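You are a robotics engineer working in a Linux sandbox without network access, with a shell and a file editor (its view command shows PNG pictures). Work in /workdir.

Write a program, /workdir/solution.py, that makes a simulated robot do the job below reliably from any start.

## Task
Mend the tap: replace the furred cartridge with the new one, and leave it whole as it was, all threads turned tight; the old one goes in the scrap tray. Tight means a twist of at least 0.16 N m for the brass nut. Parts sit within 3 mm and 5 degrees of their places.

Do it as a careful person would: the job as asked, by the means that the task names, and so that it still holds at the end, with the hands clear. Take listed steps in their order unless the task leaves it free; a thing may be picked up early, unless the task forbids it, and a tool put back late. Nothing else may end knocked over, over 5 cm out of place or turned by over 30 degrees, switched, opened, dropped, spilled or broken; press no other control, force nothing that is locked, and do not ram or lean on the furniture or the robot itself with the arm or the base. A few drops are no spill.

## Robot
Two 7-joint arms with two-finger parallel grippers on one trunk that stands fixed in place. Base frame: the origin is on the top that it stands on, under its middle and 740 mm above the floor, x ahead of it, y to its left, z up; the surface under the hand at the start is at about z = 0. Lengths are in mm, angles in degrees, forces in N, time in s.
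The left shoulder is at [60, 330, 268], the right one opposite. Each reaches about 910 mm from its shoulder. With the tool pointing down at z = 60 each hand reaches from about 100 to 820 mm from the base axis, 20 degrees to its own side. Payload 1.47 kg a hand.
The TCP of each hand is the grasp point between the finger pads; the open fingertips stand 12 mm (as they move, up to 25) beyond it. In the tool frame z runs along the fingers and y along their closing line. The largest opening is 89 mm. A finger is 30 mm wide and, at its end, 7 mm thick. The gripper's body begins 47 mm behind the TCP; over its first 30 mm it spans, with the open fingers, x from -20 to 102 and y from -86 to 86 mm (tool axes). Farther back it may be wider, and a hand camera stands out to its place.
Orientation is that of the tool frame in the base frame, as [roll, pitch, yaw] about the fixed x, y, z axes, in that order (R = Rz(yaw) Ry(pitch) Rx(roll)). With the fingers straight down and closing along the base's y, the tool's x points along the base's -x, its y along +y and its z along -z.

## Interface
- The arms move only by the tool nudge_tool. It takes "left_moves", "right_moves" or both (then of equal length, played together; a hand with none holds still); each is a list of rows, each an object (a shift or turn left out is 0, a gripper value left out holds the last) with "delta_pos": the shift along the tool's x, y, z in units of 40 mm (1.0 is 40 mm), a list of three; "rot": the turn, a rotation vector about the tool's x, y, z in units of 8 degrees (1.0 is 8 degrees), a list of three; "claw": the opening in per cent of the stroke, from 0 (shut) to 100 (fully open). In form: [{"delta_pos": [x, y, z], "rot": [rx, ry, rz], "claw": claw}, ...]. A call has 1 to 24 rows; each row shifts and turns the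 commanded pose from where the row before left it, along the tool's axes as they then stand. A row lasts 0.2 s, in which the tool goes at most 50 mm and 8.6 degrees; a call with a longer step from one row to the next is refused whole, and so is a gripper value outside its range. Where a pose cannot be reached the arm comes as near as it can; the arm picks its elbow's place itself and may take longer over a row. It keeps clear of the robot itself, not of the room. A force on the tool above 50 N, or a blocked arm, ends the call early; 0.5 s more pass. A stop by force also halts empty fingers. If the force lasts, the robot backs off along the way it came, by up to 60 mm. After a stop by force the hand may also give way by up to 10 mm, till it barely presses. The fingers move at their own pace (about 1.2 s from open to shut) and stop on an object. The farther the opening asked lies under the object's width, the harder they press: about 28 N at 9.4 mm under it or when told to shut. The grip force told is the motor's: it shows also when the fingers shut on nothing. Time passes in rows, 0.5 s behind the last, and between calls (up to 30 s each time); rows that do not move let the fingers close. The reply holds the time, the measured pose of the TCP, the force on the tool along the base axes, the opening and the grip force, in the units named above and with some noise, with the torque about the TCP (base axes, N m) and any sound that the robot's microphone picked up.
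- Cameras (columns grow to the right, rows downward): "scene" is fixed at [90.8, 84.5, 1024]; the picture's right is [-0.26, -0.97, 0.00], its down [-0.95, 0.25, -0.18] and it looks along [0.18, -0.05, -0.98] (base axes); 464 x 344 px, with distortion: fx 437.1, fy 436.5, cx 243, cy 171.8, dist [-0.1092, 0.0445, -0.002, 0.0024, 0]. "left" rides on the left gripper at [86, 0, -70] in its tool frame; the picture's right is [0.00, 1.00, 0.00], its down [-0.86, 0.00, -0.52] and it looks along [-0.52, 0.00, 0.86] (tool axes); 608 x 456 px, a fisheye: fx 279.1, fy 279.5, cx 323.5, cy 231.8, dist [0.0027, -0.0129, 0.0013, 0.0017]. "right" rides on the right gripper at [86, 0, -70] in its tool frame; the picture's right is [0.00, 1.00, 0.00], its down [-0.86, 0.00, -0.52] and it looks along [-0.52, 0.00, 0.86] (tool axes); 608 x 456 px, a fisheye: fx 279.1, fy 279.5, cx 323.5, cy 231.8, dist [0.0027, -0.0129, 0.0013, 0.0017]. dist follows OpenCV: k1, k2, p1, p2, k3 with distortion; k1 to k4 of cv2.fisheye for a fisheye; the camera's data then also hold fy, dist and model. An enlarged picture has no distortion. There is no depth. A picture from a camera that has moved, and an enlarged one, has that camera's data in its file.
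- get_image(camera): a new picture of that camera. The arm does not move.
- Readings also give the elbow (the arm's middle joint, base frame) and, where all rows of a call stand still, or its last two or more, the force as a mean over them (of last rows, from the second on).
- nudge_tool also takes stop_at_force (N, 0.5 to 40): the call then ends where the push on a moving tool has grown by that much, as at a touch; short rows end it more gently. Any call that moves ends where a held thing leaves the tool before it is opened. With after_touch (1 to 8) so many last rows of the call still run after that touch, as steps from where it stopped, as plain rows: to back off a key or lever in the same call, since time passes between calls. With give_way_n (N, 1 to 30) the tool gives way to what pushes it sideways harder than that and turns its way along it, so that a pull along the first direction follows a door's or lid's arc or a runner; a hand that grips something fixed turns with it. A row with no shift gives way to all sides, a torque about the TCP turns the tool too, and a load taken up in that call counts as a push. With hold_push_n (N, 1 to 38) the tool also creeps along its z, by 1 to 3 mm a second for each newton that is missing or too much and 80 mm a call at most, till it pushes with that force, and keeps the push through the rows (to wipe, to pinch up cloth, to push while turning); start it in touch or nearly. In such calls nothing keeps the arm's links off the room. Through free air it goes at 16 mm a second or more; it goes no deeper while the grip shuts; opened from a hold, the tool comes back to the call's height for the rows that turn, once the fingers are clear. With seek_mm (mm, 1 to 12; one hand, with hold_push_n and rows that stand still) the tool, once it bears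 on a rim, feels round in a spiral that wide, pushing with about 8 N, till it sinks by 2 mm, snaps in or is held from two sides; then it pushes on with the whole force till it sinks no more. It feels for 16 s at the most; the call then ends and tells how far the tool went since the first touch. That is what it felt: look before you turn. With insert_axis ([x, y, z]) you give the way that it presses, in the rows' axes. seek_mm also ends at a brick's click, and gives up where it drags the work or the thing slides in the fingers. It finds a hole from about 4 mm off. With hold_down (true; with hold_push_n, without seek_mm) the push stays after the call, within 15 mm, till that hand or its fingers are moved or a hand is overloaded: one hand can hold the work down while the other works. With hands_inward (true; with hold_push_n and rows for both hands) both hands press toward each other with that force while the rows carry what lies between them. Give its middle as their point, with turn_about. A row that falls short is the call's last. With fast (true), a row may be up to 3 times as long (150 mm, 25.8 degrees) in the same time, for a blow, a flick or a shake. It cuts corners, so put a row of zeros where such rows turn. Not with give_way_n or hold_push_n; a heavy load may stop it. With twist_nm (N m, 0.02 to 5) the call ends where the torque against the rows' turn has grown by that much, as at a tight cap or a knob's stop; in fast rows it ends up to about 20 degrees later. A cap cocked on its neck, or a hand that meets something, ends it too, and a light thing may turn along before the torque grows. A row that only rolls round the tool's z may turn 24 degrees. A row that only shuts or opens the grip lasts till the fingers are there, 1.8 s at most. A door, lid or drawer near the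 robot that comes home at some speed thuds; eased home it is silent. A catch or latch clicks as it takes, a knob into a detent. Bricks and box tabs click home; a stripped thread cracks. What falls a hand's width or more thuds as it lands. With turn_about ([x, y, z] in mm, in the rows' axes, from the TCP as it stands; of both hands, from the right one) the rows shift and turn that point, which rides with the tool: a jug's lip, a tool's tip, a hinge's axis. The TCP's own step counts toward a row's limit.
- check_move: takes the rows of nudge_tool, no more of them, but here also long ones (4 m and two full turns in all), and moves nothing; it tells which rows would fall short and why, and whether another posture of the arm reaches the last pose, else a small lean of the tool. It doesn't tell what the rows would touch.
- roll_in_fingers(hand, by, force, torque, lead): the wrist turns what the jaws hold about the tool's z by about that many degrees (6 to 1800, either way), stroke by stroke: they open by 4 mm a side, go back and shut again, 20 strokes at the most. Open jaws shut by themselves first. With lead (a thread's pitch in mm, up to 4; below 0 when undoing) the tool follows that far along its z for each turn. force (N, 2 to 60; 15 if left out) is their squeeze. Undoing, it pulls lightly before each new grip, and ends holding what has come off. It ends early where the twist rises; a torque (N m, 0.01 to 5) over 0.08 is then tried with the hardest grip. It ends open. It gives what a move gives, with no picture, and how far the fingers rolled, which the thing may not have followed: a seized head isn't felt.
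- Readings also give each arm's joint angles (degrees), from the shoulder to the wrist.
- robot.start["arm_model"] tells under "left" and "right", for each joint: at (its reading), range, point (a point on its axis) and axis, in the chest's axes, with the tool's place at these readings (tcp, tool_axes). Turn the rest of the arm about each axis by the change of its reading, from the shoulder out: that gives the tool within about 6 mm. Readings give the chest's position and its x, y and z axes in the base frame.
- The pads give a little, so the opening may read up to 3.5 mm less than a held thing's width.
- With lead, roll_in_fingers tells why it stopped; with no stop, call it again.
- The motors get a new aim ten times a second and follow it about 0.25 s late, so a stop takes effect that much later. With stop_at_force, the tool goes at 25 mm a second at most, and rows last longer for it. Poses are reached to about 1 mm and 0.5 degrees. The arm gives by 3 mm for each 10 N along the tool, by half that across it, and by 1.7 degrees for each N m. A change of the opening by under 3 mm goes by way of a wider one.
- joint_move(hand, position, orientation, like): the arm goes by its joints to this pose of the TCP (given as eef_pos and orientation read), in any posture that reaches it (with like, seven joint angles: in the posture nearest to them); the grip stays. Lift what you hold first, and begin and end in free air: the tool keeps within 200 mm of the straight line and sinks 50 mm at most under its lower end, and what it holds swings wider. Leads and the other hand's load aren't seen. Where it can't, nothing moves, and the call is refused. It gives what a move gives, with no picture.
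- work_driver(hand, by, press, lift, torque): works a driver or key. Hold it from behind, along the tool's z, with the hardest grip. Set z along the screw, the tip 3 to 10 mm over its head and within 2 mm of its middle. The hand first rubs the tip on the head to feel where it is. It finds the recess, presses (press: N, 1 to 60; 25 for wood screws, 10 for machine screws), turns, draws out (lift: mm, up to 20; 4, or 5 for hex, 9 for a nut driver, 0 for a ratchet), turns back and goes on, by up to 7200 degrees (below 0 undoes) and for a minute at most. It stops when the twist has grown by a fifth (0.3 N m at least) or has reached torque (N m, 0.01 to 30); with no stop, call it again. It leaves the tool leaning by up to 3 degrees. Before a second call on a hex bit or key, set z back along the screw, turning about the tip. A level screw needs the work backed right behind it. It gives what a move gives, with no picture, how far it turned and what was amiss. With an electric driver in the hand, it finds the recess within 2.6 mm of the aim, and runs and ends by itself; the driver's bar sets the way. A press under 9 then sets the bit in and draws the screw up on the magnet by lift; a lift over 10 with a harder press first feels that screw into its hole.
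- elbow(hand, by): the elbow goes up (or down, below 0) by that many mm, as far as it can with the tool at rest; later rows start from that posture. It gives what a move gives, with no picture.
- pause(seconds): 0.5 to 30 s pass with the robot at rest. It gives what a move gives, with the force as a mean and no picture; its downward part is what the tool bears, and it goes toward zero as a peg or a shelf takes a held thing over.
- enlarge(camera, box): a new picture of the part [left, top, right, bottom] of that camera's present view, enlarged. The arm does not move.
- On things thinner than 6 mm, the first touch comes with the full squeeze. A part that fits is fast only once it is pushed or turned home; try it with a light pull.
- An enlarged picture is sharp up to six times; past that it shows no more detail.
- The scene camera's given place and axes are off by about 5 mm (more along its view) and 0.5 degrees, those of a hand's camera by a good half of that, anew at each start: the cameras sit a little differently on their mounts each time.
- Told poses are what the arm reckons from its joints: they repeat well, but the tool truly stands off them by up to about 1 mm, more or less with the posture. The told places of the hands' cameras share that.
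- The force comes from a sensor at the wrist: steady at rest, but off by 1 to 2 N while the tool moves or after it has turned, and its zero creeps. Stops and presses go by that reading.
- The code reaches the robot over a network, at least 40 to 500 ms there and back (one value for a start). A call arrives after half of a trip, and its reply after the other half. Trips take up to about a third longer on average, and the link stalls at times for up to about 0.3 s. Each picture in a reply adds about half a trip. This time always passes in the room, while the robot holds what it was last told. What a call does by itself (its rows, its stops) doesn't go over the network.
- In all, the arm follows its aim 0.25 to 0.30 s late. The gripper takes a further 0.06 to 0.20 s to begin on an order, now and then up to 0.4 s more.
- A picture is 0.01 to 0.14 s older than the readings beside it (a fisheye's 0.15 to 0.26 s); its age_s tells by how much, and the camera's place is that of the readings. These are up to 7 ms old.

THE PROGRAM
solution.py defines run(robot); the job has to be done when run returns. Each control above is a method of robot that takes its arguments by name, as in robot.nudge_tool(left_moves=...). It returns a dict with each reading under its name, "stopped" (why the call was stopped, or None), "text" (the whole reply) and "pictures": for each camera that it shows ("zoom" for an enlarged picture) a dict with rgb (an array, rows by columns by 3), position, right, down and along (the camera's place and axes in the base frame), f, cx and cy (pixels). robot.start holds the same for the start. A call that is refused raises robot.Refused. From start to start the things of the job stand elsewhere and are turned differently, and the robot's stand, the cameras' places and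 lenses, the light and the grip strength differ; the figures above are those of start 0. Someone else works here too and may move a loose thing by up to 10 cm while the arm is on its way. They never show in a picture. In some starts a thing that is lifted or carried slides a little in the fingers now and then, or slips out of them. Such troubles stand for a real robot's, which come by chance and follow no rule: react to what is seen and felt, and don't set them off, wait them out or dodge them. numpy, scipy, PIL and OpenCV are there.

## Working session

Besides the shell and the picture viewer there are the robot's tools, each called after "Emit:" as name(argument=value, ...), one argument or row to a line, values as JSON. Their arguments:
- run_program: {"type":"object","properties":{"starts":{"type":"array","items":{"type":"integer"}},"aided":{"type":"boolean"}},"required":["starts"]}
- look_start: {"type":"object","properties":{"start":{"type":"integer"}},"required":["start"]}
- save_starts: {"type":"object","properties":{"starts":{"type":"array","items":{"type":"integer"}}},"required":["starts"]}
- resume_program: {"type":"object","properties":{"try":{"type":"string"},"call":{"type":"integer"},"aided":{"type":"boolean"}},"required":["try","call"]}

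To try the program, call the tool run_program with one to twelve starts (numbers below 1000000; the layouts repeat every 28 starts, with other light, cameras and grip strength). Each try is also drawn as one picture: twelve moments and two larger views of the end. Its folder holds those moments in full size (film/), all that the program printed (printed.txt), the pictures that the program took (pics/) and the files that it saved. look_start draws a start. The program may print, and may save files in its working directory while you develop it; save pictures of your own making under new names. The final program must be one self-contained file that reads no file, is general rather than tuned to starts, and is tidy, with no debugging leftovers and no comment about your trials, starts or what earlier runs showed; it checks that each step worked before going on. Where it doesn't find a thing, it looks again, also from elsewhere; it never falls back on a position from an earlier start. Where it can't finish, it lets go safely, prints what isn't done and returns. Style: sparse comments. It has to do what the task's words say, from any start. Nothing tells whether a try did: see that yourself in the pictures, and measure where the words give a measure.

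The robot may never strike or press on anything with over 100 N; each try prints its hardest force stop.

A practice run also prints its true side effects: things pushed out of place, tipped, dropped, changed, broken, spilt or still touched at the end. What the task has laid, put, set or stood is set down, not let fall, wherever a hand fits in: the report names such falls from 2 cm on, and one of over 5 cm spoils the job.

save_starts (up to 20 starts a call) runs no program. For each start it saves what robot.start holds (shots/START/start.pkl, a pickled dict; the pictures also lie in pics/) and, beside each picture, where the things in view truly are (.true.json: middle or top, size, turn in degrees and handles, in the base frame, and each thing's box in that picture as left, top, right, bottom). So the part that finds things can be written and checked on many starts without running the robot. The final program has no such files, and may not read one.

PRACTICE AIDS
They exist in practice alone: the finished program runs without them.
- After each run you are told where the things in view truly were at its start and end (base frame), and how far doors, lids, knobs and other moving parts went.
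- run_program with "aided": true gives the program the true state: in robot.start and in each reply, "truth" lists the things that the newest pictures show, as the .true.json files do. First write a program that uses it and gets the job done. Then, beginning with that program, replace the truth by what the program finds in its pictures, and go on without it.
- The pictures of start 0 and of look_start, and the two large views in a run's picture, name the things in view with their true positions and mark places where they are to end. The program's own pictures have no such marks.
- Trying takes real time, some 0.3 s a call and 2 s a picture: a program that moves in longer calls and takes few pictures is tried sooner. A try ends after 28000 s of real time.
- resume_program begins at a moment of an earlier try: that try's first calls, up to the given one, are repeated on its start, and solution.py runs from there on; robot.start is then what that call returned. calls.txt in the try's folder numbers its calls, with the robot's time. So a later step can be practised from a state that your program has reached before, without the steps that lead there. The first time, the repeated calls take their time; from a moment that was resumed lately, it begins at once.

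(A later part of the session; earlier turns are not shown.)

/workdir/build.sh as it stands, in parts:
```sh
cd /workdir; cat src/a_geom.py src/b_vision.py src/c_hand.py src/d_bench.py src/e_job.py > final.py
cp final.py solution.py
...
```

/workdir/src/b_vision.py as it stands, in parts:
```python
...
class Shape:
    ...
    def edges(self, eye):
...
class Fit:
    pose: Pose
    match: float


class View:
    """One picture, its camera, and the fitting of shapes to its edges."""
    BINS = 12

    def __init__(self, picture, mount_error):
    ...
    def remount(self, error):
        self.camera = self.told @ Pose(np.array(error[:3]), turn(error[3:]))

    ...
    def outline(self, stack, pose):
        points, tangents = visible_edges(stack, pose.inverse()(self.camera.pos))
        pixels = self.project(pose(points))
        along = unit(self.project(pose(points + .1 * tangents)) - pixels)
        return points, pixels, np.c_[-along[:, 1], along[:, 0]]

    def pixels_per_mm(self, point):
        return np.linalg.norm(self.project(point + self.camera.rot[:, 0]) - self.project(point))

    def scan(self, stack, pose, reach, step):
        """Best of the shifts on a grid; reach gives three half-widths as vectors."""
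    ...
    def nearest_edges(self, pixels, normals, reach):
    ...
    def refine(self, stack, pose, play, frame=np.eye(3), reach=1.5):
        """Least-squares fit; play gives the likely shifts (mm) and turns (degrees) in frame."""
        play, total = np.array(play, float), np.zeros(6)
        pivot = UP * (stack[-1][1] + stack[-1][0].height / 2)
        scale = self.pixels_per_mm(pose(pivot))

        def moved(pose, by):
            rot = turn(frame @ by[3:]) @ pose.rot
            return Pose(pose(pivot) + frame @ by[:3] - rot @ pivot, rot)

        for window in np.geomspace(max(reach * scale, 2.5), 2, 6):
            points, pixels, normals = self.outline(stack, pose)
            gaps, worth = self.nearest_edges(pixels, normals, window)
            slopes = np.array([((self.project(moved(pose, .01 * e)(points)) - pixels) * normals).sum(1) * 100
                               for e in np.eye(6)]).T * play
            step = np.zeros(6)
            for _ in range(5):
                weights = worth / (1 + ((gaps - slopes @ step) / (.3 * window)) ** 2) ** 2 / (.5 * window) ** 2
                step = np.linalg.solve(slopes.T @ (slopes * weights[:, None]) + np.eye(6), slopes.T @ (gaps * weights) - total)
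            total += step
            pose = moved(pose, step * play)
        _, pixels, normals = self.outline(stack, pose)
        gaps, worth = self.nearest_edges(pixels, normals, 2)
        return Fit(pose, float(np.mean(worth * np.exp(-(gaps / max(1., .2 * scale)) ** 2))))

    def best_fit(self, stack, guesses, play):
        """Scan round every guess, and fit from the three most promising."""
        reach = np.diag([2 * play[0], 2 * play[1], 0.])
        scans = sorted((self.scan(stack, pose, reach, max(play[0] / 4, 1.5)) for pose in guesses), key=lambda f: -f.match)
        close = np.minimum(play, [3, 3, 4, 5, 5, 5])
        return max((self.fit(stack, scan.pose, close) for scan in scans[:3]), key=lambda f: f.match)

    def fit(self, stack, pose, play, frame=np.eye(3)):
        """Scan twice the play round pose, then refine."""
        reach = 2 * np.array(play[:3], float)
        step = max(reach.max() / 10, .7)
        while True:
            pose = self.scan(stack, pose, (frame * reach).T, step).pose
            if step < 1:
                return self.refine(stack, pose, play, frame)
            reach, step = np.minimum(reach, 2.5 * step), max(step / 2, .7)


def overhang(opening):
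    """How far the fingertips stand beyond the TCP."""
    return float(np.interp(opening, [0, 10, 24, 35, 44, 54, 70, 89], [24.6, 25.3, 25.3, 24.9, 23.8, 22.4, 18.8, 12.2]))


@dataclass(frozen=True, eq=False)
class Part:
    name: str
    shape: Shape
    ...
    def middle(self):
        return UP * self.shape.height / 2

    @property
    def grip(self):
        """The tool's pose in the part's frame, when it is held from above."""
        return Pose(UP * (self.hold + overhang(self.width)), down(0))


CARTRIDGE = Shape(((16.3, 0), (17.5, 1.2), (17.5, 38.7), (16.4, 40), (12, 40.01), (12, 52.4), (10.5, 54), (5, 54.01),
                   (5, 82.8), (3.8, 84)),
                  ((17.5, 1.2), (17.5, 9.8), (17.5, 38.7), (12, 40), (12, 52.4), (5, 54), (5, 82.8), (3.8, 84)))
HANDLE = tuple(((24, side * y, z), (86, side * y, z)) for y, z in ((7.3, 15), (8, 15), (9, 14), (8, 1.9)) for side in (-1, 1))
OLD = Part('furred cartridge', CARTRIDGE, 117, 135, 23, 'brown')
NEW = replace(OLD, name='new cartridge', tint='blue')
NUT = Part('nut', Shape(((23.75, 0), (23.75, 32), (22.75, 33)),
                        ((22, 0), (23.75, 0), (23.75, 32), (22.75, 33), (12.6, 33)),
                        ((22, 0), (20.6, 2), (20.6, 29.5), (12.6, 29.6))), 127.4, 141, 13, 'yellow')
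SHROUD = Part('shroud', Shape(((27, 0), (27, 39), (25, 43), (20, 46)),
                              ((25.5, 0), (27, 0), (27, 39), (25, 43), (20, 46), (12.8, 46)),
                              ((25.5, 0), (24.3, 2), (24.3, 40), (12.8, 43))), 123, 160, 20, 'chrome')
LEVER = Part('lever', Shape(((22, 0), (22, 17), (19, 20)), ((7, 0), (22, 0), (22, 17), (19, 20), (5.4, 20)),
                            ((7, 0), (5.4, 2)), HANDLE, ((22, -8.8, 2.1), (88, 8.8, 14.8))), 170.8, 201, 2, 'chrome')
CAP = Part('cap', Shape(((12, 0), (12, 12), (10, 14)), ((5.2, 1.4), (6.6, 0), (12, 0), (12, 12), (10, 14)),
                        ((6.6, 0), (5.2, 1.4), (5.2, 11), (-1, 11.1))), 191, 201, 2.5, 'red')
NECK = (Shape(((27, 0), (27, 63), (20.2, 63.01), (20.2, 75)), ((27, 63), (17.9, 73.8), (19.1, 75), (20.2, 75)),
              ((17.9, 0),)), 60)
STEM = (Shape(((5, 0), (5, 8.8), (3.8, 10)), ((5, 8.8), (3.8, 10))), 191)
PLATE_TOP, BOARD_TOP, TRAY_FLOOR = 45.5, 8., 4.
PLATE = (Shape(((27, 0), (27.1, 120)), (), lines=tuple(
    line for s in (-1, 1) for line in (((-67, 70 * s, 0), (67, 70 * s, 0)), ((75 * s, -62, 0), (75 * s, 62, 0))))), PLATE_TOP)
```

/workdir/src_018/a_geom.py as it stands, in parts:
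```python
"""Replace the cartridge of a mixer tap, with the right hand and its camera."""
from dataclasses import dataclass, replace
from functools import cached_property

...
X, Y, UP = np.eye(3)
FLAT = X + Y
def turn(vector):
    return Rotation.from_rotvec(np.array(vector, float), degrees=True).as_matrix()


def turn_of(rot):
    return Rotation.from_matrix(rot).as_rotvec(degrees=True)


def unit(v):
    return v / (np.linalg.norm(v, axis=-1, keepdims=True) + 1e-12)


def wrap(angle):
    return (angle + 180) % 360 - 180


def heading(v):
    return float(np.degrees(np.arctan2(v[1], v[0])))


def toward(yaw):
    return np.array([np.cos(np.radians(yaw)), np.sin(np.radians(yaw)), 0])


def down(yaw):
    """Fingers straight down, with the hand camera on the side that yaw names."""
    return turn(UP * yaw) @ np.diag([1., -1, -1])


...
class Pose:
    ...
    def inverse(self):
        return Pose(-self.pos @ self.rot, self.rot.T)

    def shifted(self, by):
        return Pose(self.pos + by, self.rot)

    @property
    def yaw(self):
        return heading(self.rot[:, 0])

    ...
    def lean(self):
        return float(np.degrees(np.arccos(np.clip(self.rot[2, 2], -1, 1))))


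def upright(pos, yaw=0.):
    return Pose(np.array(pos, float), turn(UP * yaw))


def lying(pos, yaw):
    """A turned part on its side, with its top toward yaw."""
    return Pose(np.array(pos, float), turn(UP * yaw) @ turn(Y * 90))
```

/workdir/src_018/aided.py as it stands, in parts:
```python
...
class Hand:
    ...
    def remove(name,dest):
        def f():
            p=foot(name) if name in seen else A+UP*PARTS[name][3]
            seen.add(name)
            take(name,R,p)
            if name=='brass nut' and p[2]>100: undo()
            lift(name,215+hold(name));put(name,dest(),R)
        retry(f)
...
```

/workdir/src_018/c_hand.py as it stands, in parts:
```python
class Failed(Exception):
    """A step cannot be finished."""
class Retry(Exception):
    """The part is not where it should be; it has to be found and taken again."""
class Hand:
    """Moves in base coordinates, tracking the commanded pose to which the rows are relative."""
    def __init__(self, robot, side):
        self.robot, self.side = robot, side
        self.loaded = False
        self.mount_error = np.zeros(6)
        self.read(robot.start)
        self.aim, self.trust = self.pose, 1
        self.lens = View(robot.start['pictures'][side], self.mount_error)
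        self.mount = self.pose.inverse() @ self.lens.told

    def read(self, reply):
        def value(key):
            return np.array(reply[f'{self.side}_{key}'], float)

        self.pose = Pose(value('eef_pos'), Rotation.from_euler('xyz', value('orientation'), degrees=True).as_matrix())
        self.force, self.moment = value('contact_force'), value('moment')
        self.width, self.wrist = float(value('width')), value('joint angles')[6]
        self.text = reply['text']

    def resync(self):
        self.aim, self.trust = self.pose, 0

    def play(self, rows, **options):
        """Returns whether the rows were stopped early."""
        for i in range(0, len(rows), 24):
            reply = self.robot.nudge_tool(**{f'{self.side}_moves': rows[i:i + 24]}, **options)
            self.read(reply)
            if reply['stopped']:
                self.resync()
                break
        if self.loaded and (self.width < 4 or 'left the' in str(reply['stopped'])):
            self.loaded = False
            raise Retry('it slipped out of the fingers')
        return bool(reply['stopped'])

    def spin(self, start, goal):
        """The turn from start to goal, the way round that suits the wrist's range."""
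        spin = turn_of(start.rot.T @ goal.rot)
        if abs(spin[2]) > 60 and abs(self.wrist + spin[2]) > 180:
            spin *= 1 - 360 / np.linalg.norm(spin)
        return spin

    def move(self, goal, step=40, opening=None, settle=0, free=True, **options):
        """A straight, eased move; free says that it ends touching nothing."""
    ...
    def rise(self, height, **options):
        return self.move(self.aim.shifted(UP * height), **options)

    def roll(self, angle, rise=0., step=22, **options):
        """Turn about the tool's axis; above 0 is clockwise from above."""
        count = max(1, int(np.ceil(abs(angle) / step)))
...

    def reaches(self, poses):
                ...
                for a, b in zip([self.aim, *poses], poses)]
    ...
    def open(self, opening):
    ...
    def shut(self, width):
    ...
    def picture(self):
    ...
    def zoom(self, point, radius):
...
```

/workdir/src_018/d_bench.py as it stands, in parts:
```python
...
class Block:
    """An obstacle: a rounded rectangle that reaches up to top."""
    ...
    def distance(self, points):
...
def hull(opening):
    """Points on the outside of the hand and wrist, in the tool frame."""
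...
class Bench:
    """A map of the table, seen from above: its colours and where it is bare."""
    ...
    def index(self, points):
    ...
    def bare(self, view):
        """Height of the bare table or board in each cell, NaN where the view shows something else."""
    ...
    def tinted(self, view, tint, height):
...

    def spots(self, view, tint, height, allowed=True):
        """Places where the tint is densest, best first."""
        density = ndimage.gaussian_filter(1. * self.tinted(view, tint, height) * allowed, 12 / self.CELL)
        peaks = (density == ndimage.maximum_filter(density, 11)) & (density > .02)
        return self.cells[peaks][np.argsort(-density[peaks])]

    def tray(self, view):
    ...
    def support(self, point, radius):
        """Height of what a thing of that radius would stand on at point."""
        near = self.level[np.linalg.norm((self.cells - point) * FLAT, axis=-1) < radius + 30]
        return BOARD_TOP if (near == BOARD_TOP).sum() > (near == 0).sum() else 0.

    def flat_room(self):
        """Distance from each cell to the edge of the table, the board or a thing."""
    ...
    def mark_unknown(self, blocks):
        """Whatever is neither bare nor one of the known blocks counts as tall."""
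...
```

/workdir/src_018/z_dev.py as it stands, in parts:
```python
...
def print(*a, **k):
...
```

View /workdir/v/a.png

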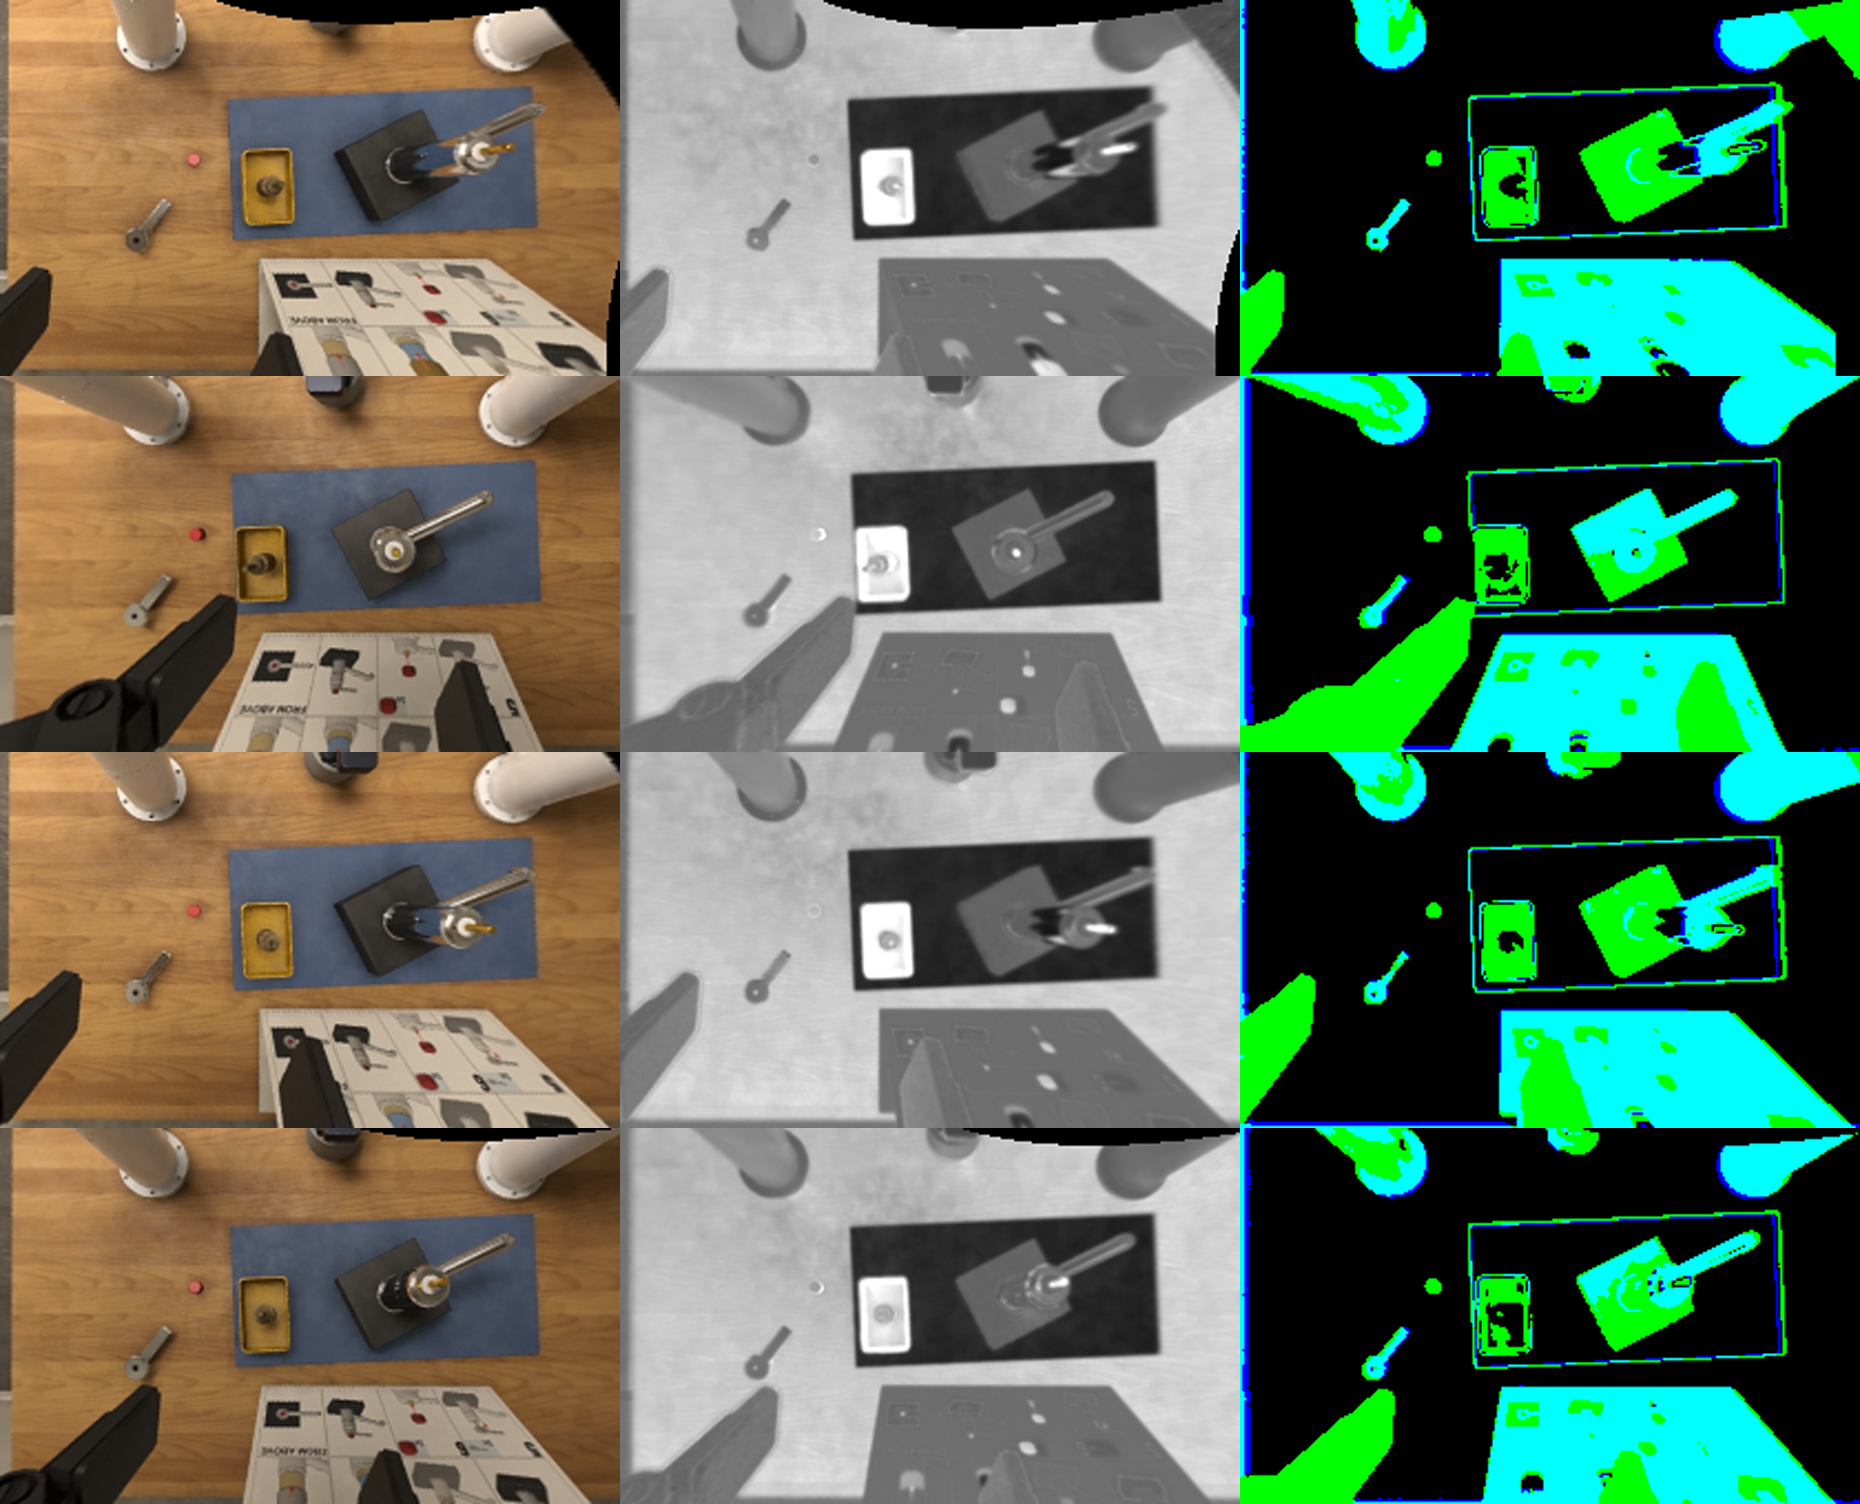

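```bash
cd /workdir && python3 - <<'EOF'
p='src/a_geom.py';s=open(p).read()
s=s.replace('''from dataclasses import dataclass, replace
''','''from contextlib import suppress
from dataclasses import dataclass, replace
''')
s=s.replace('''        return float(np.degrees(np.arccos(np.clip(self.rot[2, 2], -1, 1))))
''','''        return float(np.degrees(np.arccos(np.clip(self.rot[2, 2], -1, 1))))

    @property
    def quarters(self):
        """0 when upright, 1 on its side, 2 upside down."""
        return round(self.lean / 90)
''')
a=s.index('def lying(')
s=s[:a]+'''def pitched(angle):
    """A turn of the tool about the closing line of its pads."""
    return Pose(12 * UP, turn(angle * Y)) @ upright(-12 * UP)


'''
open(p,'w').write(s)

p='src/b_vision.py';s=open(p).read()
s=s.replace('''        _, pixels, normals = self.outline(stack, pose)
        gaps, worth = self.nearest_edges(pixels, normals, 2)
        return Fit(pose, float(np.mean(worth * np.exp(-(gaps / max(1., .2 * scale)) ** 2))))
''','''        return self.score(stack, pose)

    def score(self, stack, pose):
        points, pixels, normals = self.outline(stack, pose)
        gaps, worth = self.nearest_edges(pixels, normals, 2)
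        sharpness = max(1., .2 * self.pixels_per_mm(pose(points.mean(0))))
        return Fit(pose, float(np.mean(worth * np.exp(-(gaps / sharpness) ** 2))))
''')
s=s.replace('''            reach, step = np.minimum(reach, 2.5 * step), max(step / 2, .7)
''','''            reach, step = np.minimum(reach, 2.5 * step), max(step / 2, .7)

    def measure(self, part, pose, play, frame=np.eye(3)):
        """Fit a part; one with a handle is also swung about its axis."""
        fit = self.fit(part.stack, pose, play, frame)
        if part.shape.lines:
            yaws = np.r_[-12:12:.5, 12:348:3] if fit.match < .45 else np.r_[-6:6:.4]
            fit = best(self.score(part.stack, fit.pose @ upright(0 * X, yaw)) for yaw in yaws)
            fit = self.refine(part.stack, fit.pose, np.minimum(play, 2), frame, reach=1)
        return fit
''')
s=s.replace('''    pose: Pose
    match: float

''','''    pose: Pose
    match: float


def best(fits):
    return max(fits, key=lambda fit: fit.match)

''')
s=s.replace("return max((self.fit(stack, scan.pose, close) for scan in scans[:3]), key=lambda f: f.match)","return best(self.fit(stack, scan.pose, close) for scan in scans[:3])")
s=s.replace('''        return UP * self.shape.height / 2

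''','''        return np.array([max(self.shape.bar[1][0] - self.shape.radius, 0), 0, self.shape.height]) / 2

    @property
    def core(self):
        """The middle of its thick body."""
        return UP * min(self.middle[2], 22)

    @property
    def extent(self):
        return float(np.hypot(self.shape.radius + self.middle[0], self.middle[2]))

''')
s=s.replace('''        return Pose(UP * (self.hold + overhang(self.width)), down(0))
''','''        return Pose(UP * (self.hold + overhang(self.width)), down(0))

    def half_height(self, quarters):
        return self.shape.radius if quarters == 1 else self.middle[2]

    def top(self, pose):
        return pose(self.middle)[2] + self.half_height(pose.quarters)

    def rest(self, quarters):
        """Its pose on a level surface, tipped toward x, with its middle over the origin."""
        rot = turn(90 * quarters * Y)
        return Pose(UP * self.half_height(quarters) - rot @ self.middle, rot)

    def levelled(self, pose, yaw):
        """The resting pose nearest to pose; yaw serves where the part shows no direction."""
        if pose.quarters == 1:
            yaw = heading(pose.rot[:, 2])
        elif self.shape.lines:
            yaw = pose.yaw + 90 * pose.quarters
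        return upright(pose(self.middle) - UP * self.half_height(pose.quarters), yaw) @ self.rest(pose.quarters)

    def flipped(self, pose):
        return pose @ Pose(UP * self.shape.height, turn(180 * X))
''')
open(p,'w').write(s)

p='src/c_hand.py';s=open(p).read()
s=s.replace('''        self.loaded = False
        self.mount_error''','''        self.loaded = self.snapped = False
        self.mount_error''')
s=s.replace('''        self.text = reply['text']
''','''        self.snapped |= 'snap' in reply['text']
''')
s=s.replace('''    def resync(self):
        self.aim, self.trust = self.pose, 0

''','').replace("                self.resync()\n","                self.aim, self.trust = self.pose, 0\n")
open(p,'w').write(s)

p='src/d_bench.py';s=open(p).read()
s=s.replace('''    def spots(self, view, tint, height, allowed=True):
        """Places where the tint is densest, best first."""
        density = ndimage.gaussian_filter(1. * self.tinted(view, tint, height) * allowed, 12 / self.CELL)
        peaks = (density == ndimage.maximum_filter(density, 11)) & (density > .02)
        return self.cells[peaks][np.argsort(-density[peaks])]
''','''    def distance(self, point):
        return np.linalg.norm((self.cells - point) * FLAT, axis=-1)

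    def spots(self, view, tint, height, allowed=True, odds=1.):
        """Places where the tint is densest, the likeliest first."""
        density = ndimage.gaussian_filter(1. * self.tinted(view, tint, height) * allowed, 12 / self.CELL)
        peaks = (density == ndimage.maximum_filter(density, 11)) & (density > .02)
        return self.cells[peaks][np.argsort(-(density * odds)[peaks])]
''')
s=s.replace("near = self.level[np.linalg.norm((self.cells - point) * FLAT, axis=-1) < radius + 30]","near = self.level[self.distance(point) < radius + 30]")
open(p,'w').write(s)
EOF
cat > src/e_job.py <<'EOF'
GOOD = .45  # share of a shape's edges that a picture has to show
CLEAR = 220.  # the hand and its load travel above this height
YAWS = range(-90, 166, 15)
LOOKOUTS = ((330, 60), (330, -220), (260, -80), (400, -80), (330, 230), (400, -380))
PARKING = np.array([340., -200, 0])  # parts are set down in free places round here
ASIDE = Pose(np.array([260., 560, 400]), down(180))


class Job:
    def __init__(self, robot):
        self.hand, self.spare = Hand(robot, 'right'), Hand(robot, 'left')
        self.on_tap = [OLD, NUT, SHROUD, LEVER, CAP]
        self.where = {}
        self.strays = []
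        self.sight_errors = [0.]
        self.bench = self.tap = self.tray = None
        self.part = self.held = None
        self.tap_lost = False

    # Getting about

    def blocks(self, but=None):
        blocks = [Block(self.tap, (75, 70), 2, PLATE_TOP), Block(self.tap, (0, 0), 28, 205),
                  Block(self.tap @ upright(90 * X), (70, 0), 15, 140), Block(self.tray, (62, 40), 4, 38),
                  Block(upright(10 * X), (15, 0), 45, 400), *self.strays]
        blocks += [Block(upright([60, y, 0]), (0, 0), 68, 400) for y in (-330, 330)]
        for part, pose in self.where.items():
            if part is but:
                continue
            middle, radius = pose(part.middle), part.shape.radius
            if pose.quarters == 1:
                blocks.append(Block(upright(middle, heading(pose.rot[:, 2])), (part.middle[2], radius), 0, part.top(pose)))
            else:
                blocks.append(Block(upright(middle, pose.yaw), (part.middle[0], 0), radius, part.top(pose)))
        return blocks

    def over_tap(self, pose):
        return np.linalg.norm((pose.pos - self.tap.pos) * FLAT) < 15

    def above(self, tool):
        hang = 25 if self.held is None else max(25, *self.held([0 * UP, UP * self.part.shape.height])[:, 2] + 5)
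        return tool.at(max(CLEAR + hang, tool.pos[2]))

    def go(self, tool, opening=None):
        """Up, across and down to the pose."""
        hand = self.hand
        if np.linalg.norm((tool.pos - hand.aim.pos) * FLAT) > 30 or np.linalg.norm(hand.spin(hand.aim, tool)) > 25:
            if hand.aim.pos[2] < self.above(hand.aim).pos[2] - 5:
                hand.move(self.above(hand.aim))
            if tool.pos[2] < self.above(tool).pos[2] - 5:
                hand.move(self.above(tool), opening=opening)
        care = {'step': 5, 'stop_at_force': 12} if tool.pos[2] < CLEAR else {}
        if hand.move(tool, opening=opening, settle=2, **care) or np.linalg.norm(hand.pose.pos - tool.pos) > 12:
            raise Retry('the hand did not get there')

    def easiest(self, tools, costs, part, opening):
        """Index of the reachable tool pose that best trades room round the hand against cost."""
        room = self.bench.room(np.array([tool(hull(opening)) for tool in tools]), self.blocks(but=part))
        for i in np.argsort(costs - np.minimum(room, 25))[:30]:
            if self.hand.reaches([self.above(tools[i]), tools[i]]):
                return i
        raise Failed(f'the {part.name} is out of reach')

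    def free_places(self, cloud, part):
        """Bare, level places with room round the points of cloud, the handiest first."""
        bench = self.bench
        places = (bench.cells + UP * bench.level[..., None])[::3, ::3][bench.flat_room()[::3, ::3] > part.extent + 10]
        reach = np.linalg.norm(places[:, :2] - [60, -330], axis=1)
        places = places[(reach > 235) & (reach < 620) & (places[:, 0] > 140) & (places[:, 0] < 500)]
        blocks, options = self.blocks(but=part), []
        for yaw in (self.tap.yaw, *YAWS[::2]):
            room = bench.room(places[:, None] + upright(0 * X, yaw)(cloud), blocks)
            cost = np.linalg.norm(places - PARKING, axis=1) + abs(wrap(yaw - self.tap.yaw)) - 12 * np.minimum(room, 32)
            options += [(c, place, yaw) for c, place, r in zip(cost, places, room) if r > 8]
        return [upright(place, yaw) for _, place, yaw in sorted(options, key=lambda option: option[0])[:400:10]]

    # Looking

    def lookouts(self, near=None):
        """Wide views of the bench, first of the given point."""
        first = [] if near is None else [near[:2] + [55, 0]]
        for x, y in (*first, *LOOKOUTS):
            tool = Pose(np.array([np.clip(x, 240, 420), np.clip(y, -400, 250), 400.]), down(165) @ turn(20 * Y))
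            if self.hand.aim.pos[2] < CLEAR + 20:
                self.hand.move(self.above(self.hand.aim))
            self.hand.move(tool, opening=None if self.part else 89, settle=1)
            yield self.hand.picture()

    def survey(self):
        self.spare.move(ASIDE)
        views = []
        for view in self.lookouts():
            views.append(view)
            if len(views) < 2:
                continue
            self.bench = Bench(views)
            self.tray = self.bench.tray(view) or self.bench.tray(views[0])
            if self.tray:
                break
        else:
            raise Failed('the scrap tray was not found')
        self.find_tap(views[0])
        self.calibrate()
        self.bench.mark_unknown(self.blocks())
        self.search(NEW, self.tray.pos)
        self.bench.mark_unknown(self.blocks())

    def find_tap(self, first):
        """By its red cap."""
        spots = [spot for spot in self.bench.spots(first, 'red', 203) if spot[0] > 140]
        for view in self.lookouts(spots[0] if spots else None):
            for spot in [spot for spot in self.bench.spots(view, 'red', 203) if spot[0] > 140][:3]:
                close = self.hand.zoom(spot + UP * 170, 120)
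                fit = close.fit(HEAD, upright(spot), (7, 7, 3, 0, 0, 0))
                if fit.match > .35:
                    turns = [upright(fit.pose.pos, yaw) for yaw in range(0, 360, 4)]
                    self.place_tap(close.best_fit([PLATE, *stack_of([SHROUD, LEVER, CAP])], turns, (1, 1, 1, 0, 0, 2)).pose)
                    return
        raise Failed('the tap was not found')

    def calibrate(self):
        """Find how the camera sits on its mount, by viewing the tap from several sides and heights."""
        sights = []
        for yaw, height in ((160, 400), (160, 265), (40, 265), (-80, 265), (40, 400), (self.tap.yaw, 265)):
            self.hand.move(Pose(self.tap.pos + UP * height, down(yaw)), settle=2)
            view = self.hand.zoom(self.tap(UP * 185), 48)
            fit = view.fit(HEAD, self.tap, (5, 5, 4, 0, 0, 0))
            if fit.match > .4:
                sights.append((view, view.camera.inverse()(fit.pose(UP * 195))))
        if len(sights) < 4:
            raise Failed('the tap cannot be seen well enough')

        def misfit(values):
            out = [values[:3] / 3, values[3:6] / .3, [(values[8] - 195) / .7]]
            for view, seen in sights:
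                view.remount(values[:6])
                miss = view.camera.inverse()(values[6:]) - seen
                along = miss @ unit(seen)
                out += [(miss - along * unit(seen)) / .15, [along / .8]]
            return np.concatenate(out)

        values = least_squares(misfit, np.r_[np.zeros(6), self.tap(UP * 195)], loss='soft_l1').x
        self.hand.mount_error = values[:6]
        self.place_tap(Pose(values[6:], self.tap.rot))

    def place_tap(self, pose):
        self.tap = upright(pose.pos * FLAT, pose.yaw)
        self.where.update({part: self.tap.shifted(UP * part.seat) for part in self.on_tap})

    def sight_tap(self):
        """Update the tap's pose from close by; returns the view."""
        stack = [NECK, *stack_of(self.on_tap)]
        view = self.hand.zoom(self.tap(UP * (stack[-1][1] + stack[-1][0].height - 15)), 55)
        fit = view.fit(stack, self.tap, (2.5, 2.5, .4, 0, 0, 0))
        if fit.match < .27:
            self.tap_lost = True
            raise Retry('the tap is not where it was')
        plate = view.refine([PLATE], fit.pose, (1, 1, 2, 0, 0, 2), reach=3)
        self.place_tap(Pose(fit.pose.pos, plate.pose.rot if plate.match > .15 else self.tap.rot))
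        return view

    def find_tap_again(self):
        stack = [PLATE, NECK, *stack_of(self.on_tap)]
        turns = [upright(self.tap.pos, self.tap.yaw + yaw) for yaw in range(-40, 41, 5)]
        for _ in self.lookouts(self.tap.pos):
            fit = self.hand.zoom(self.tap(UP * 100), 200).best_fit(stack, turns, (55, 55, 0, 0, 0, 3))
            if fit.match > .3:
                self.place_tap(fit.pose)
                self.tap_lost = False
                return
        raise Failed('the tap is no longer seen')

    def guesses(self, part, spot):
        """For each way in which the part may rest at that spot, its possible poses."""
        on_plate = np.abs(self.tap.inverse()(spot)[:2]).max() < 75
        floor = spot * FLAT + UP * (PLATE_TOP if on_plate else 5)
        for quarters in {LEVER: (0, 2), OLD: (0, 1), NEW: (0, 1)}.get(part, (0, 1, 2)):
            rest = part.rest(quarters)
            yaws = range(0, 360, 8) if quarters == 1 or part is LEVER else [self.tap.yaw]
            yield [upright(floor, yaw) @ rest.shifted(-rest(part.core) * FLAT) for yaw in yaws]

    def search(self, part, near):
        """Look for the part all over the bench, by its colour first and then by its edges."""
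        bench = self.bench
        others = [block for block in self.blocks(but=part) if max(block.half) < 60 and block not in self.strays]
        allowed = np.all([block.distance(bench.cells) > 0 for block in others], 0) & (bench.unknown_room > 0)
        odds = 1 / (1 + (bench.distance(near) / 150) ** 2)
        height = min(part.shape.height, 25) + 4
        for view in self.lookouts(near):
            for spot in bench.spots(view, part.tint, height, allowed, odds)[:4]:
                close = self.hand.zoom(spot + UP * height, part.extent + 40)
                fit = best(close.best_fit(part.stack, poses, (14, 14, 5, 3, 3, 5)) for poses in self.guesses(part, spot))
                if fit.match > GOOD:
                    self.where[part] = fit.pose
                    return
                odds[bench.distance(spot) < 35] *= .3
            odds[ndimage.binary_erosion(np.isfinite(bench.bare(view)), iterations=4)] *= .2
        raise Failed(f'the {part.name} was not found')

    def look_at(self, part, pose):
        """The part's pose if it is near the given one, either way up; else None."""
        view = self.hand.zoom(pose(part.middle), part.extent + 16)
        guesses = [pose] if self.over_tap(pose) else [pose, part.flipped(pose)]
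        fit = best(view.measure(part, guess, (5, 5, 3, 1.5, 1.5, 4)) for guess in guesses)
        return fit.pose if fit.match > GOOD else None

    def look_in_hand(self):
        """Measure how the part sits in the fingers; returns whether it was made out."""
        part, hand = self.part, self.hand
        view = hand.zoom((hand.pose @ self.held)(part.middle), part.extent + 16)
        tool = view.told @ hand.mount.inverse()
        fits = []
        for pitch in (0, 8, -8, 16, -16, 25, -25, 35, -35):
            fits.append(view.measure(part, tool @ pitched(pitch) @ self.held, (5, .8, 6, .5, 4, 2), tool.rot))
            if fits[-1].match > .55:
                break
        if best(fits).match < .4:
            return False
        held = tool.inverse() @ best(fits).pose
        # Where nothing slid, the shift along x is the steady error between a view from above and one in the hand.
        if np.abs(held.pos - self.held.pos).max() < 2:
            self.sight_errors.append(held.pos[0] - self.held.pos[0])
        self.held = held.shifted(-X * np.median(self.sight_errors))
        return True

    def is_bare(self, place, radius):
        """Look whether the place is still free; what lies there becomes an obstacle."""
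        covered = ndimage.binary_opening(np.isnan(self.bench.bare(self.hand.picture())), iterations=2)
        taken = covered & (self.bench.distance(place) < radius)
        if taken.any():
            self.strays.append(Block(upright(self.bench.cells[taken].mean(0)), (0, 0), 45, 95))
        return not taken.any()

    def sight_tray(self):
        """Update the tray's pose; returns how far it has moved."""
        old, tray = self.tray, self.bench.tray(self.hand.picture())
        if not tray:
            tray = next(filter(None, map(self.bench.tray, self.lookouts(old.pos))), None)
        if not tray:
            raise Failed('the scrap tray is no longer seen')
        self.tray = tray
        return np.linalg.norm(tray.pos - old.pos)

    def in_tray(self, part):
        x, y, z = self.tray.inverse()(self.where[part](part.core))
        return abs(x) < 52 and abs(y) < 30 and z < 36

    # Taking and setting down

    def grips(self, part, pose):
        """Tool poses that grip the part, and how awkward each one is."""
        if pose.quarters == 1:
            along = heading(pose.rot[:, 2])
            tcp = pose(part.core) + UP * (overhang(part.width) - min(part.shape.radius - 2.5, 14))
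            tools = [Pose(tcp, down(along + yaw)) for yaw in (0, 180)]
        else:
            foot = part.flipped(pose) if pose.quarters else pose
            yaws = (pose.yaw, pose.yaw + 180)[pose.quarters // 2:] if part is LEVER else (foot.yaw, self.tap.yaw, *YAWS)
            tools = [upright(foot.pos, yaw) @ part.grip for yaw in yaws]
        ways = [(upright(0 * X), 0), (upright(7 * X), 18), (pitched(-20).shifted(-5 * UP), 24)]
        costs = [extra + abs(wrap(tool.yaw - tools[0].yaw)) / 20 for _, extra in ways for tool in tools]
        return [tool @ way for way, _ in ways for tool in tools], np.array(costs)

    def hover(self, part):
        """Bring the open hand over the part; returns the pose from which to grip it."""
        opening = part.width + 20
        for _ in range(5):
            if self.tap_lost:
                self.find_tap_again()
            pose = self.where[part]
            tools, costs = self.grips(part, pose)
            choice = 0 if self.over_tap(pose) else self.easiest(tools, costs, part, opening)
            self.go(tools[choice].at(max(part.top(pose), 85) + 48), opening)
            seen = self.look_at(part, pose)
            if seen:
                self.where[part] = seen
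                if np.linalg.norm(turn_of(pose.rot.T @ seen.rot)) < 20:
                    return self.grips(part, seen)[0][choice]
            elif part in self.on_tap:
                self.tap_lost = True
            else:
                self.search(part, pose.pos)
        raise Failed(f'the {part.name} cannot be made out')

    def grasp(self, part, tool):
        hand = self.hand
        hand.move(tool.at(hand.aim.pos[2]), step=20)
        if hand.move(tool, step=5, settle=1, stop_at_force=8):
            raise Retry('the fingers met something')
        hand.shut(part.width)
        self.part, self.held = part, hand.pose.inverse() @ part.levelled(self.where[part], tool.yaw)

    def lift(self):
        """Raise the held part to travel height; returns False if it is stuck on the tap."""
        hand, part = self.hand, self.part
        pose = hand.aim @ self.held
        if self.over_tap(pose) and pose.pos[2] < part.entry + 4:
            pull = {'step': 2, 'stop_at_force': 20} if part is CAP else {'step': 3, 'stop_at_force': 14}
            if hand.rise(part.entry + 6 - pose.pos[2], free=False, **pull):
                return False
        hand.move(self.above(hand.aim), step=25)
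        return True

    def take(self, part, tool):
        self.grasp(part, tool)
        if part is NUT and self.over_tap(self.where[part]):
            self.unscrew()
        if part in self.on_tap:
            self.on_tap.remove(part)
        if not self.lift():
            self.release()
            raise Retry('it sticks')

    def release(self):
        hand = self.hand
        self.where[self.part] = hand.pose @ self.held
        hand.open(hand.width + 16)
        self.part = self.held = None

    def set_down(self, place):
        """Lower the held part to that pose until it rests, and let go."""
        hand = self.hand
        self.go((place @ self.held.inverse()).shifted(UP * 60))
        seen = self.look_in_hand()
        tool = place @ self.held.inverse()
        if not hand.move(tool.shifted(UP * (12 if seen else 50)), step=5, stop_at_force=8):
            if not hand.move(tool.shifted(-UP * 14), step=1.6, stop_at_force=3, free=False):
                raise Retry('it found no rest')
        if hand.pose.pos[2] > tool.pos[2] + 15 and seen:
            self.strays.append(Block(place, (0, 0), 45, 95))
            raise Retry('something lies under it')
        self.release()

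    def park(self, part, then=()):
        """Set the part down in the open, where the hand can also go through the poses of then."""
        hand = self.hand
        rest = part.rest((hand.pose @ self.held).quarters)
        cloud = [pose(hull(part.width + 20)) for pose in (rest @ self.held.inverse(), *then)]
        cloud += [[part.extent * r * toward(a) for a in range(0, 360, 30) for r in (.4, .9)]]
        for _ in range(5):
            for place in self.free_places(np.vstack(cloud), part):
                tool, path = place @ rest @ self.held.inverse(), [place @ pose for pose in then]
                if all(hand.reaches([self.above(poses[0]), *poses]) for poses in ([tool], path) if poses):
                    break
            else:
                break
            past_handle = [tool @ upright(side * Y * (part is LEVER)) for side in (-130, 130)]
            self.go(self.above(min(past_handle, key=lambda pose: np.linalg.norm(pose.pos[:2] - [300, -100]))))
            if self.is_bare(place.pos, part.extent + 6):
                self.set_down(place @ rest)
                return place
        raise Failed(f'there is no room for the {part.name}')

    def tip_up(self, part):
        """Set the held part down, take it with a leaning hand, and give it a quarter turn toward upright."""
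        hand, opening = self.hand, part.width + 20
        quarters = self.where[part].quarters
        before, after = part.rest(quarters), part.rest(quarters - 1)
        first, second = (rest(part.core)[2] + 11 for rest in (before, after))
        pick = Pose(np.array([max(second, 25) - after(part.middle)[2], 0, max(first, 30.5)]), down(0) @ turn(-20 * Y))
        stand = after @ before.inverse() @ pick
        back = upright(-60 * UP)
        place = self.park(part, [pick, pick.shifted(UP * 110), stand.shifted(UP * 110), stand, stand @ back])
        self.go((place @ pick).shifted(UP * 70), opening)
        seen = self.look_at(part, self.where[part])
        found = seen and part.levelled(seen, place.yaw) @ before.inverse()
        if not found or found.lean > 5 or abs(wrap(found.yaw - place.yaw)) > 30:
            raise Retry('it has not stayed as it was put')
        place = found.at(place.pos[2])
        self.where[part] = place @ before
        self.grasp(part, place @ pick)
        hand.rise(110, step=25)
        hand.move((place @ stand).shifted(UP * 110))
        self.set_down(place @ after)
        hand.open(opening)
        hand.move(hand.aim @ back, step=15)
        hand.rise(140)
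        hand.move(self.above(Pose(hand.aim.pos, down(place.yaw))))

    def turn_over(self, part):
        """Pass the lever to the other hand, which rolls it over by its handle, and take it back."""
        hand, spare = self.hand, self.spare
        self.go(Pose(np.array([400., -20, 400]), down(-90)))
        self.look_in_hand()
        lever = hand.pose @ self.held
        handle = lever @ Pose(np.array([74, 0, 8.5]), turn(90 * Y) @ turn(180 * X))
        back = upright(-70 * UP)
        try:
            spare.move(handle @ back, opening=50, settle=2)
            spare.move(handle, step=5, settle=1, stop_at_force=8)
            spare.shut(18)
            lever = spare.pose.inverse() @ lever
            self.release()
            hand.rise(50, settle=1)
            spare.roll(-180 if spare.wrist > 0 else 180, step=12)
            self.where[part] = self.look_at(part, spare.pose @ lever) or spare.pose @ lever
            self.grasp(part, upright(self.where[part].pos, hand.aim.yaw) @ part.grip)
        finally:
            spare.open(50)
            spare.move(spare.aim @ back, step=15)
            spare.move(ASIDE)
        self.park(part)

    def scrap(self, part):
        for _ in range(4):
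            floors = [self.tray @ upright(UP * TRAY_FLOOR, yaw) for yaw in (90, 270, 60, 120, 240, 300)]
            tools = [floor @ self.held.inverse() for floor in floors]
            costs = np.array([abs(wrap(tool.yaw - self.tap.yaw)) / 20 for tool in tools])
            choice = self.easiest(tools, costs, part, part.width + 16)
            self.go(self.above(tools[choice]))
            if self.sight_tray() < 12:
                self.set_down(upright(self.tray.pos + UP * TRAY_FLOOR, floors[choice].yaw))
                self.hand.rise(85, settle=2)
                seen = self.look_at(part, self.where[part])
                self.where[part] = seen or self.where[part]
                self.hand.move(self.above(self.hand.aim), settle=1)
                self.sight_tray()
                if not seen or not self.in_tray(part):
                    raise Retry('it is not seen in the tray')
                return
        raise Failed('the tray does not stay in place')

    # Work on the tap

    def regrip_nut(self, axis, height, wrist):
        """Open, turn the wrist back to that angle and grip the nut again, centred on its axis."""
        hand = self.hand
        hand.open(62)
        hand.move(upright(axis * FLAT + UP * height, hand.aim.yaw) @ NUT.grip, step=2)
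        hand.roll(wrist - hand.wrist)
        hand.shut(NUT.width)
        self.held = NUT.grip.inverse()

    def unscrew(self):
        hand, nut = self.hand, self.where[NUT].pos
        height = nut[2]
        for _ in range(11):
            if height > 130.7:
                start = hand.aim
                if not hand.rise(4, step=1, stop_at_force=4, free=False):
                    return
                hand.move(start, step=2, free=False)
            self.regrip_nut(nut, height, 110)
            if hand.roll(-240, rise=1):
                raise Retry('the nut does not turn')
            height = min(height + 1, 132.5)
        raise Failed('the nut does not come off')

    def tighten(self):
        hand = self.hand
        height = (hand.pose @ self.held).pos[2]
        for stroke in range(12):
            self.regrip_nut(self.tap.pos, height, -130)
            if stroke == 0:
                hand.rise(-1.2, step=1, free=False)
            wrist = hand.wrist
            if hand.roll(230, rise=-1, step=10, twist_nm=.14) and self.draw_tight():
                return
            height = max(height - (hand.wrist - wrist) / 240, NUT.seat)
        raise Retry('the nut does not draw tight')

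    def draw_tight(self):
        """Turn on in small steps, reading the twist against that of the open hand."""
        hand = self.hand
        hand.open(62)
        zero = hand.moment[2]
        hand.shut(NUT.width)
        for _ in range(14):
            hand.roll(3, step=1.5)
            if hand.moment[2] - zero > .25:
                return True
        return False

    def lower(self, part, tool):
        """Slide the held part onto the tap; returns whether it got down to its seat."""
        hand = self.hand
        hand.move(tool.at(hand.aim.pos[2]), step=10)
        if not hand.move(tool.shifted(UP * (part.entry - part.seat + 4)), step=5, settle=1, stop_at_force=8):
            hand.move(tool.shifted(-UP * 8), step=1 if part is CAP else 1.5, stop_at_force=12, free=False)
        return hand.pose.pos[2] - tool.pos[2] < {NUT: 7, CAP: 3}.get(part, 1.6)

    def mount(self, part):
        hand = self.hand
        hand.snapped = False
        for offset in (0 * X, -X, X, Y, -Y):
            self.go(self.above(self.tap @ self.held.inverse() @ upright([-25, -48 * (part is LEVER), 0])))
            if not self.look_in_hand() or self.held.lean < 170:
                raise Retry('it sits askew in the fingers')
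            view = self.sight_tap()
            axis = self.tap
            if part in (LEVER, CAP):
                axis = view.refine([STEM], axis, (.5, .5, 0, 0, 0, 0), reach=.8).pose
            if self.lower(part, axis @ upright(1.3 * offset + UP * part.seat) @ self.held.inverse()):
                break
            if not self.lift():
                raise Retry('it sticks')
        else:
            raise Retry('it does not go on')
        if part is NUT:
            self.tighten()
        if part is CAP and not hand.snapped:
            hand.rise(-10, step=.5, free=False)
        self.release()
        hand.move(hand.aim.at(252), step=20, settle=2)
        seat = self.tap.shifted(UP * part.seat)
        seen = self.look_at(part, seat)
        if not seen:
            raise Retry('it is not seen on the tap')
        self.where[part] = seen
        if seen.pos[2] - part.seat > (1.5 if part is not CAP or hand.snapped else .6) or seen.lean > 4.5:
            raise Retry('it is not home')
        self.on_tap.append(part)

    def align_lever(self):
        for _ in range(4):
            tool = self.hover(LEVER)
            error = wrap(self.where[LEVER].yaw - self.tap.yaw)
            if abs(error) < 2:
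                return
            self.grasp(LEVER, tool)
            self.hand.roll(error, step=3)
            self.release()
        raise Failed('the lever does not point along the spout')

    # The job

    def let_go(self):
        """Set down whatever is still held, lift the open hand clear, and find what has slipped."""
        hand, part = self.hand, self.part
        if hand.loaded and self.lift():
            self.park(part)
        lost = self.part and hand.pose @ self.held
        self.part = self.held = None
        hand.open(max(hand.width + 8, part.width + 16 if part else 0))
        hand.move(self.above(hand.aim), step=20)
        if lost and self.over_tap(lost):
            self.where[part] = upright(self.tap.pos + UP * part.seat, lost.yaw)
        elif lost:
            self.search(part, lost.pos)

    def transfer(self, part, deliver):
        troubled = False
        for _ in range(9):
            try:
                if troubled:
                    self.let_go()
                troubled = False
                tool = self.hover(part)
                if part is OLD and self.in_tray(part):
                    return
                self.take(part, tool)
                if not self.where[part].quarters:
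                    return deliver(part)
                (self.turn_over if part is LEVER else self.tip_up)(part)
            except Retry as trouble:
                print(f'{part.name}: {trouble}; trying again')
                troubled = True
        raise Failed(f'the {part.name} cannot be handled')

    def steps(self):
        yield 'look over the bench', self.survey
        for part in (CAP, LEVER, SHROUD, NUT):
            yield f'take off the {part.name}', partial(self.transfer, part, self.park)
        yield 'put the furred cartridge in the tray', partial(self.transfer, OLD, self.scrap)
        for part in (NEW, NUT, SHROUD, LEVER, CAP):
            yield f'fit the {part.name}', partial(self.transfer, part, self.mount)
        yield 'point the lever along the spout', self.align_lever


def run(robot):
    job = Job(robot)
    steps = list(job.steps())
    try:
        while steps:
            steps[0][1]()
            steps.pop(0)
    except (Failed, Retry, robot.Refused) as trouble:
        print(f'Stopped: {trouble}. Not done: ' + ', '.join(name for name, _ in steps))
        with suppress(Failed, Retry, robot.Refused):
            job.let_go()
    job.hand.rise(90)
EOF
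python3 - <<'EOF'
p='/workdir/src/a_geom.py';s=open(p).read()
s=s.replace("from functools import cached_property","from functools import cached_property, partial")
s=s.replace('''        return Pose(self.pos + by, self.rot)
''','''        return Pose(self.pos + by, self.rot)

    def at(self, height):
        return Pose(self.pos * FLAT + UP * height, self.rot)
''')
open(p,'w').write(s)
p='/workdir/src/b_vision.py';s=open(p).read()
s=s.replace('''PLATE_TOP, BOARD_TOP''','''HEAD = [(replace(part.shape, lines=()), part.seat) for part in (SHROUD, LEVER, CAP)]
PLATE_TOP, BOARD_TOP''',1)
s=s.rstrip('\n')+'''


def stack_of(parts):
    return [(part.shape, part.seat) for part in parts]


'''
open(p,'w').write(s)
EOF
tail -22 src/b_vision.py
```

```text
                        ((22, 0), (23.75, 0), (23.75, 32), (22.75, 33), (12.6, 33)),
                        ((22, 0), (20.6, 2), (20.6, 29.5), (12.6, 29.6))), 127.4, 141, 13, 'yellow')
SHROUD = Part('shroud', Shape(((27, 0), (27, 39), (25, 43), (20, 46)),
                              ((25.5, 0), (27, 0), (27, 39), (25, 43), (20, 46), (12.8, 46)),
                              ((25.5, 0), (24.3, 2), (24.3, 40), (12.8, 43))), 123, 160, 20, 'chrome')
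LEVER = Part('lever', Shape(((22, 0), (22, 17), (19, 20)), ((7, 0), (22, 0), (22, 17), (19, 20), (5.4, 20)),
                            ((7, 0), (5.4, 2)), HANDLE, ((22, -8.8, 2.1), (88, 8.8, 14.8))), 170.8, 201, 2, 'chrome')
CAP = Part('cap', Shape(((12, 0), (12, 12), (10, 14)), ((5.2, 1.4), (6.6, 0), (12, 0), (12, 12), (10, 14)),
                        ((6.6, 0), (5.2, 1.4), (5.2, 11), (-1, 11.1))), 191, 201, 2.5, 'red')
NECK = (Shape(((27, 0), (27, 63), (20.2, 63.01), (20.2, 75)), ((27, 63), (17.9, 73.8), (19.1, 75), (20.2, 75)),
              ((17.9, 0),)), 60)
STEM = (Shape(((5, 0), (5, 8.8), (3.8, 10)), ((5, 8.8), (3.8, 10))), 191)
HEAD = [(replace(part.shape, lines=()), part.seat) for part in (SHROUD, LEVER, CAP)]
PLATE_TOP, BOARD_TOP, TRAY_FLOOR = 45.5, 8., 4.
PLATE = (Shape(((27, 0), (27.1, 120)), (), lines=tuple(
    line for s in (-1, 1) for line in (((-67, 70 * s, 0), (67, 70 * s, 0)), ((75 * s, -62, 0), (75 * s, 62, 0))))), PLATE_TOP)


def stack_of(parts):
    return [(part.shape, part.seat) for part in parts]
```

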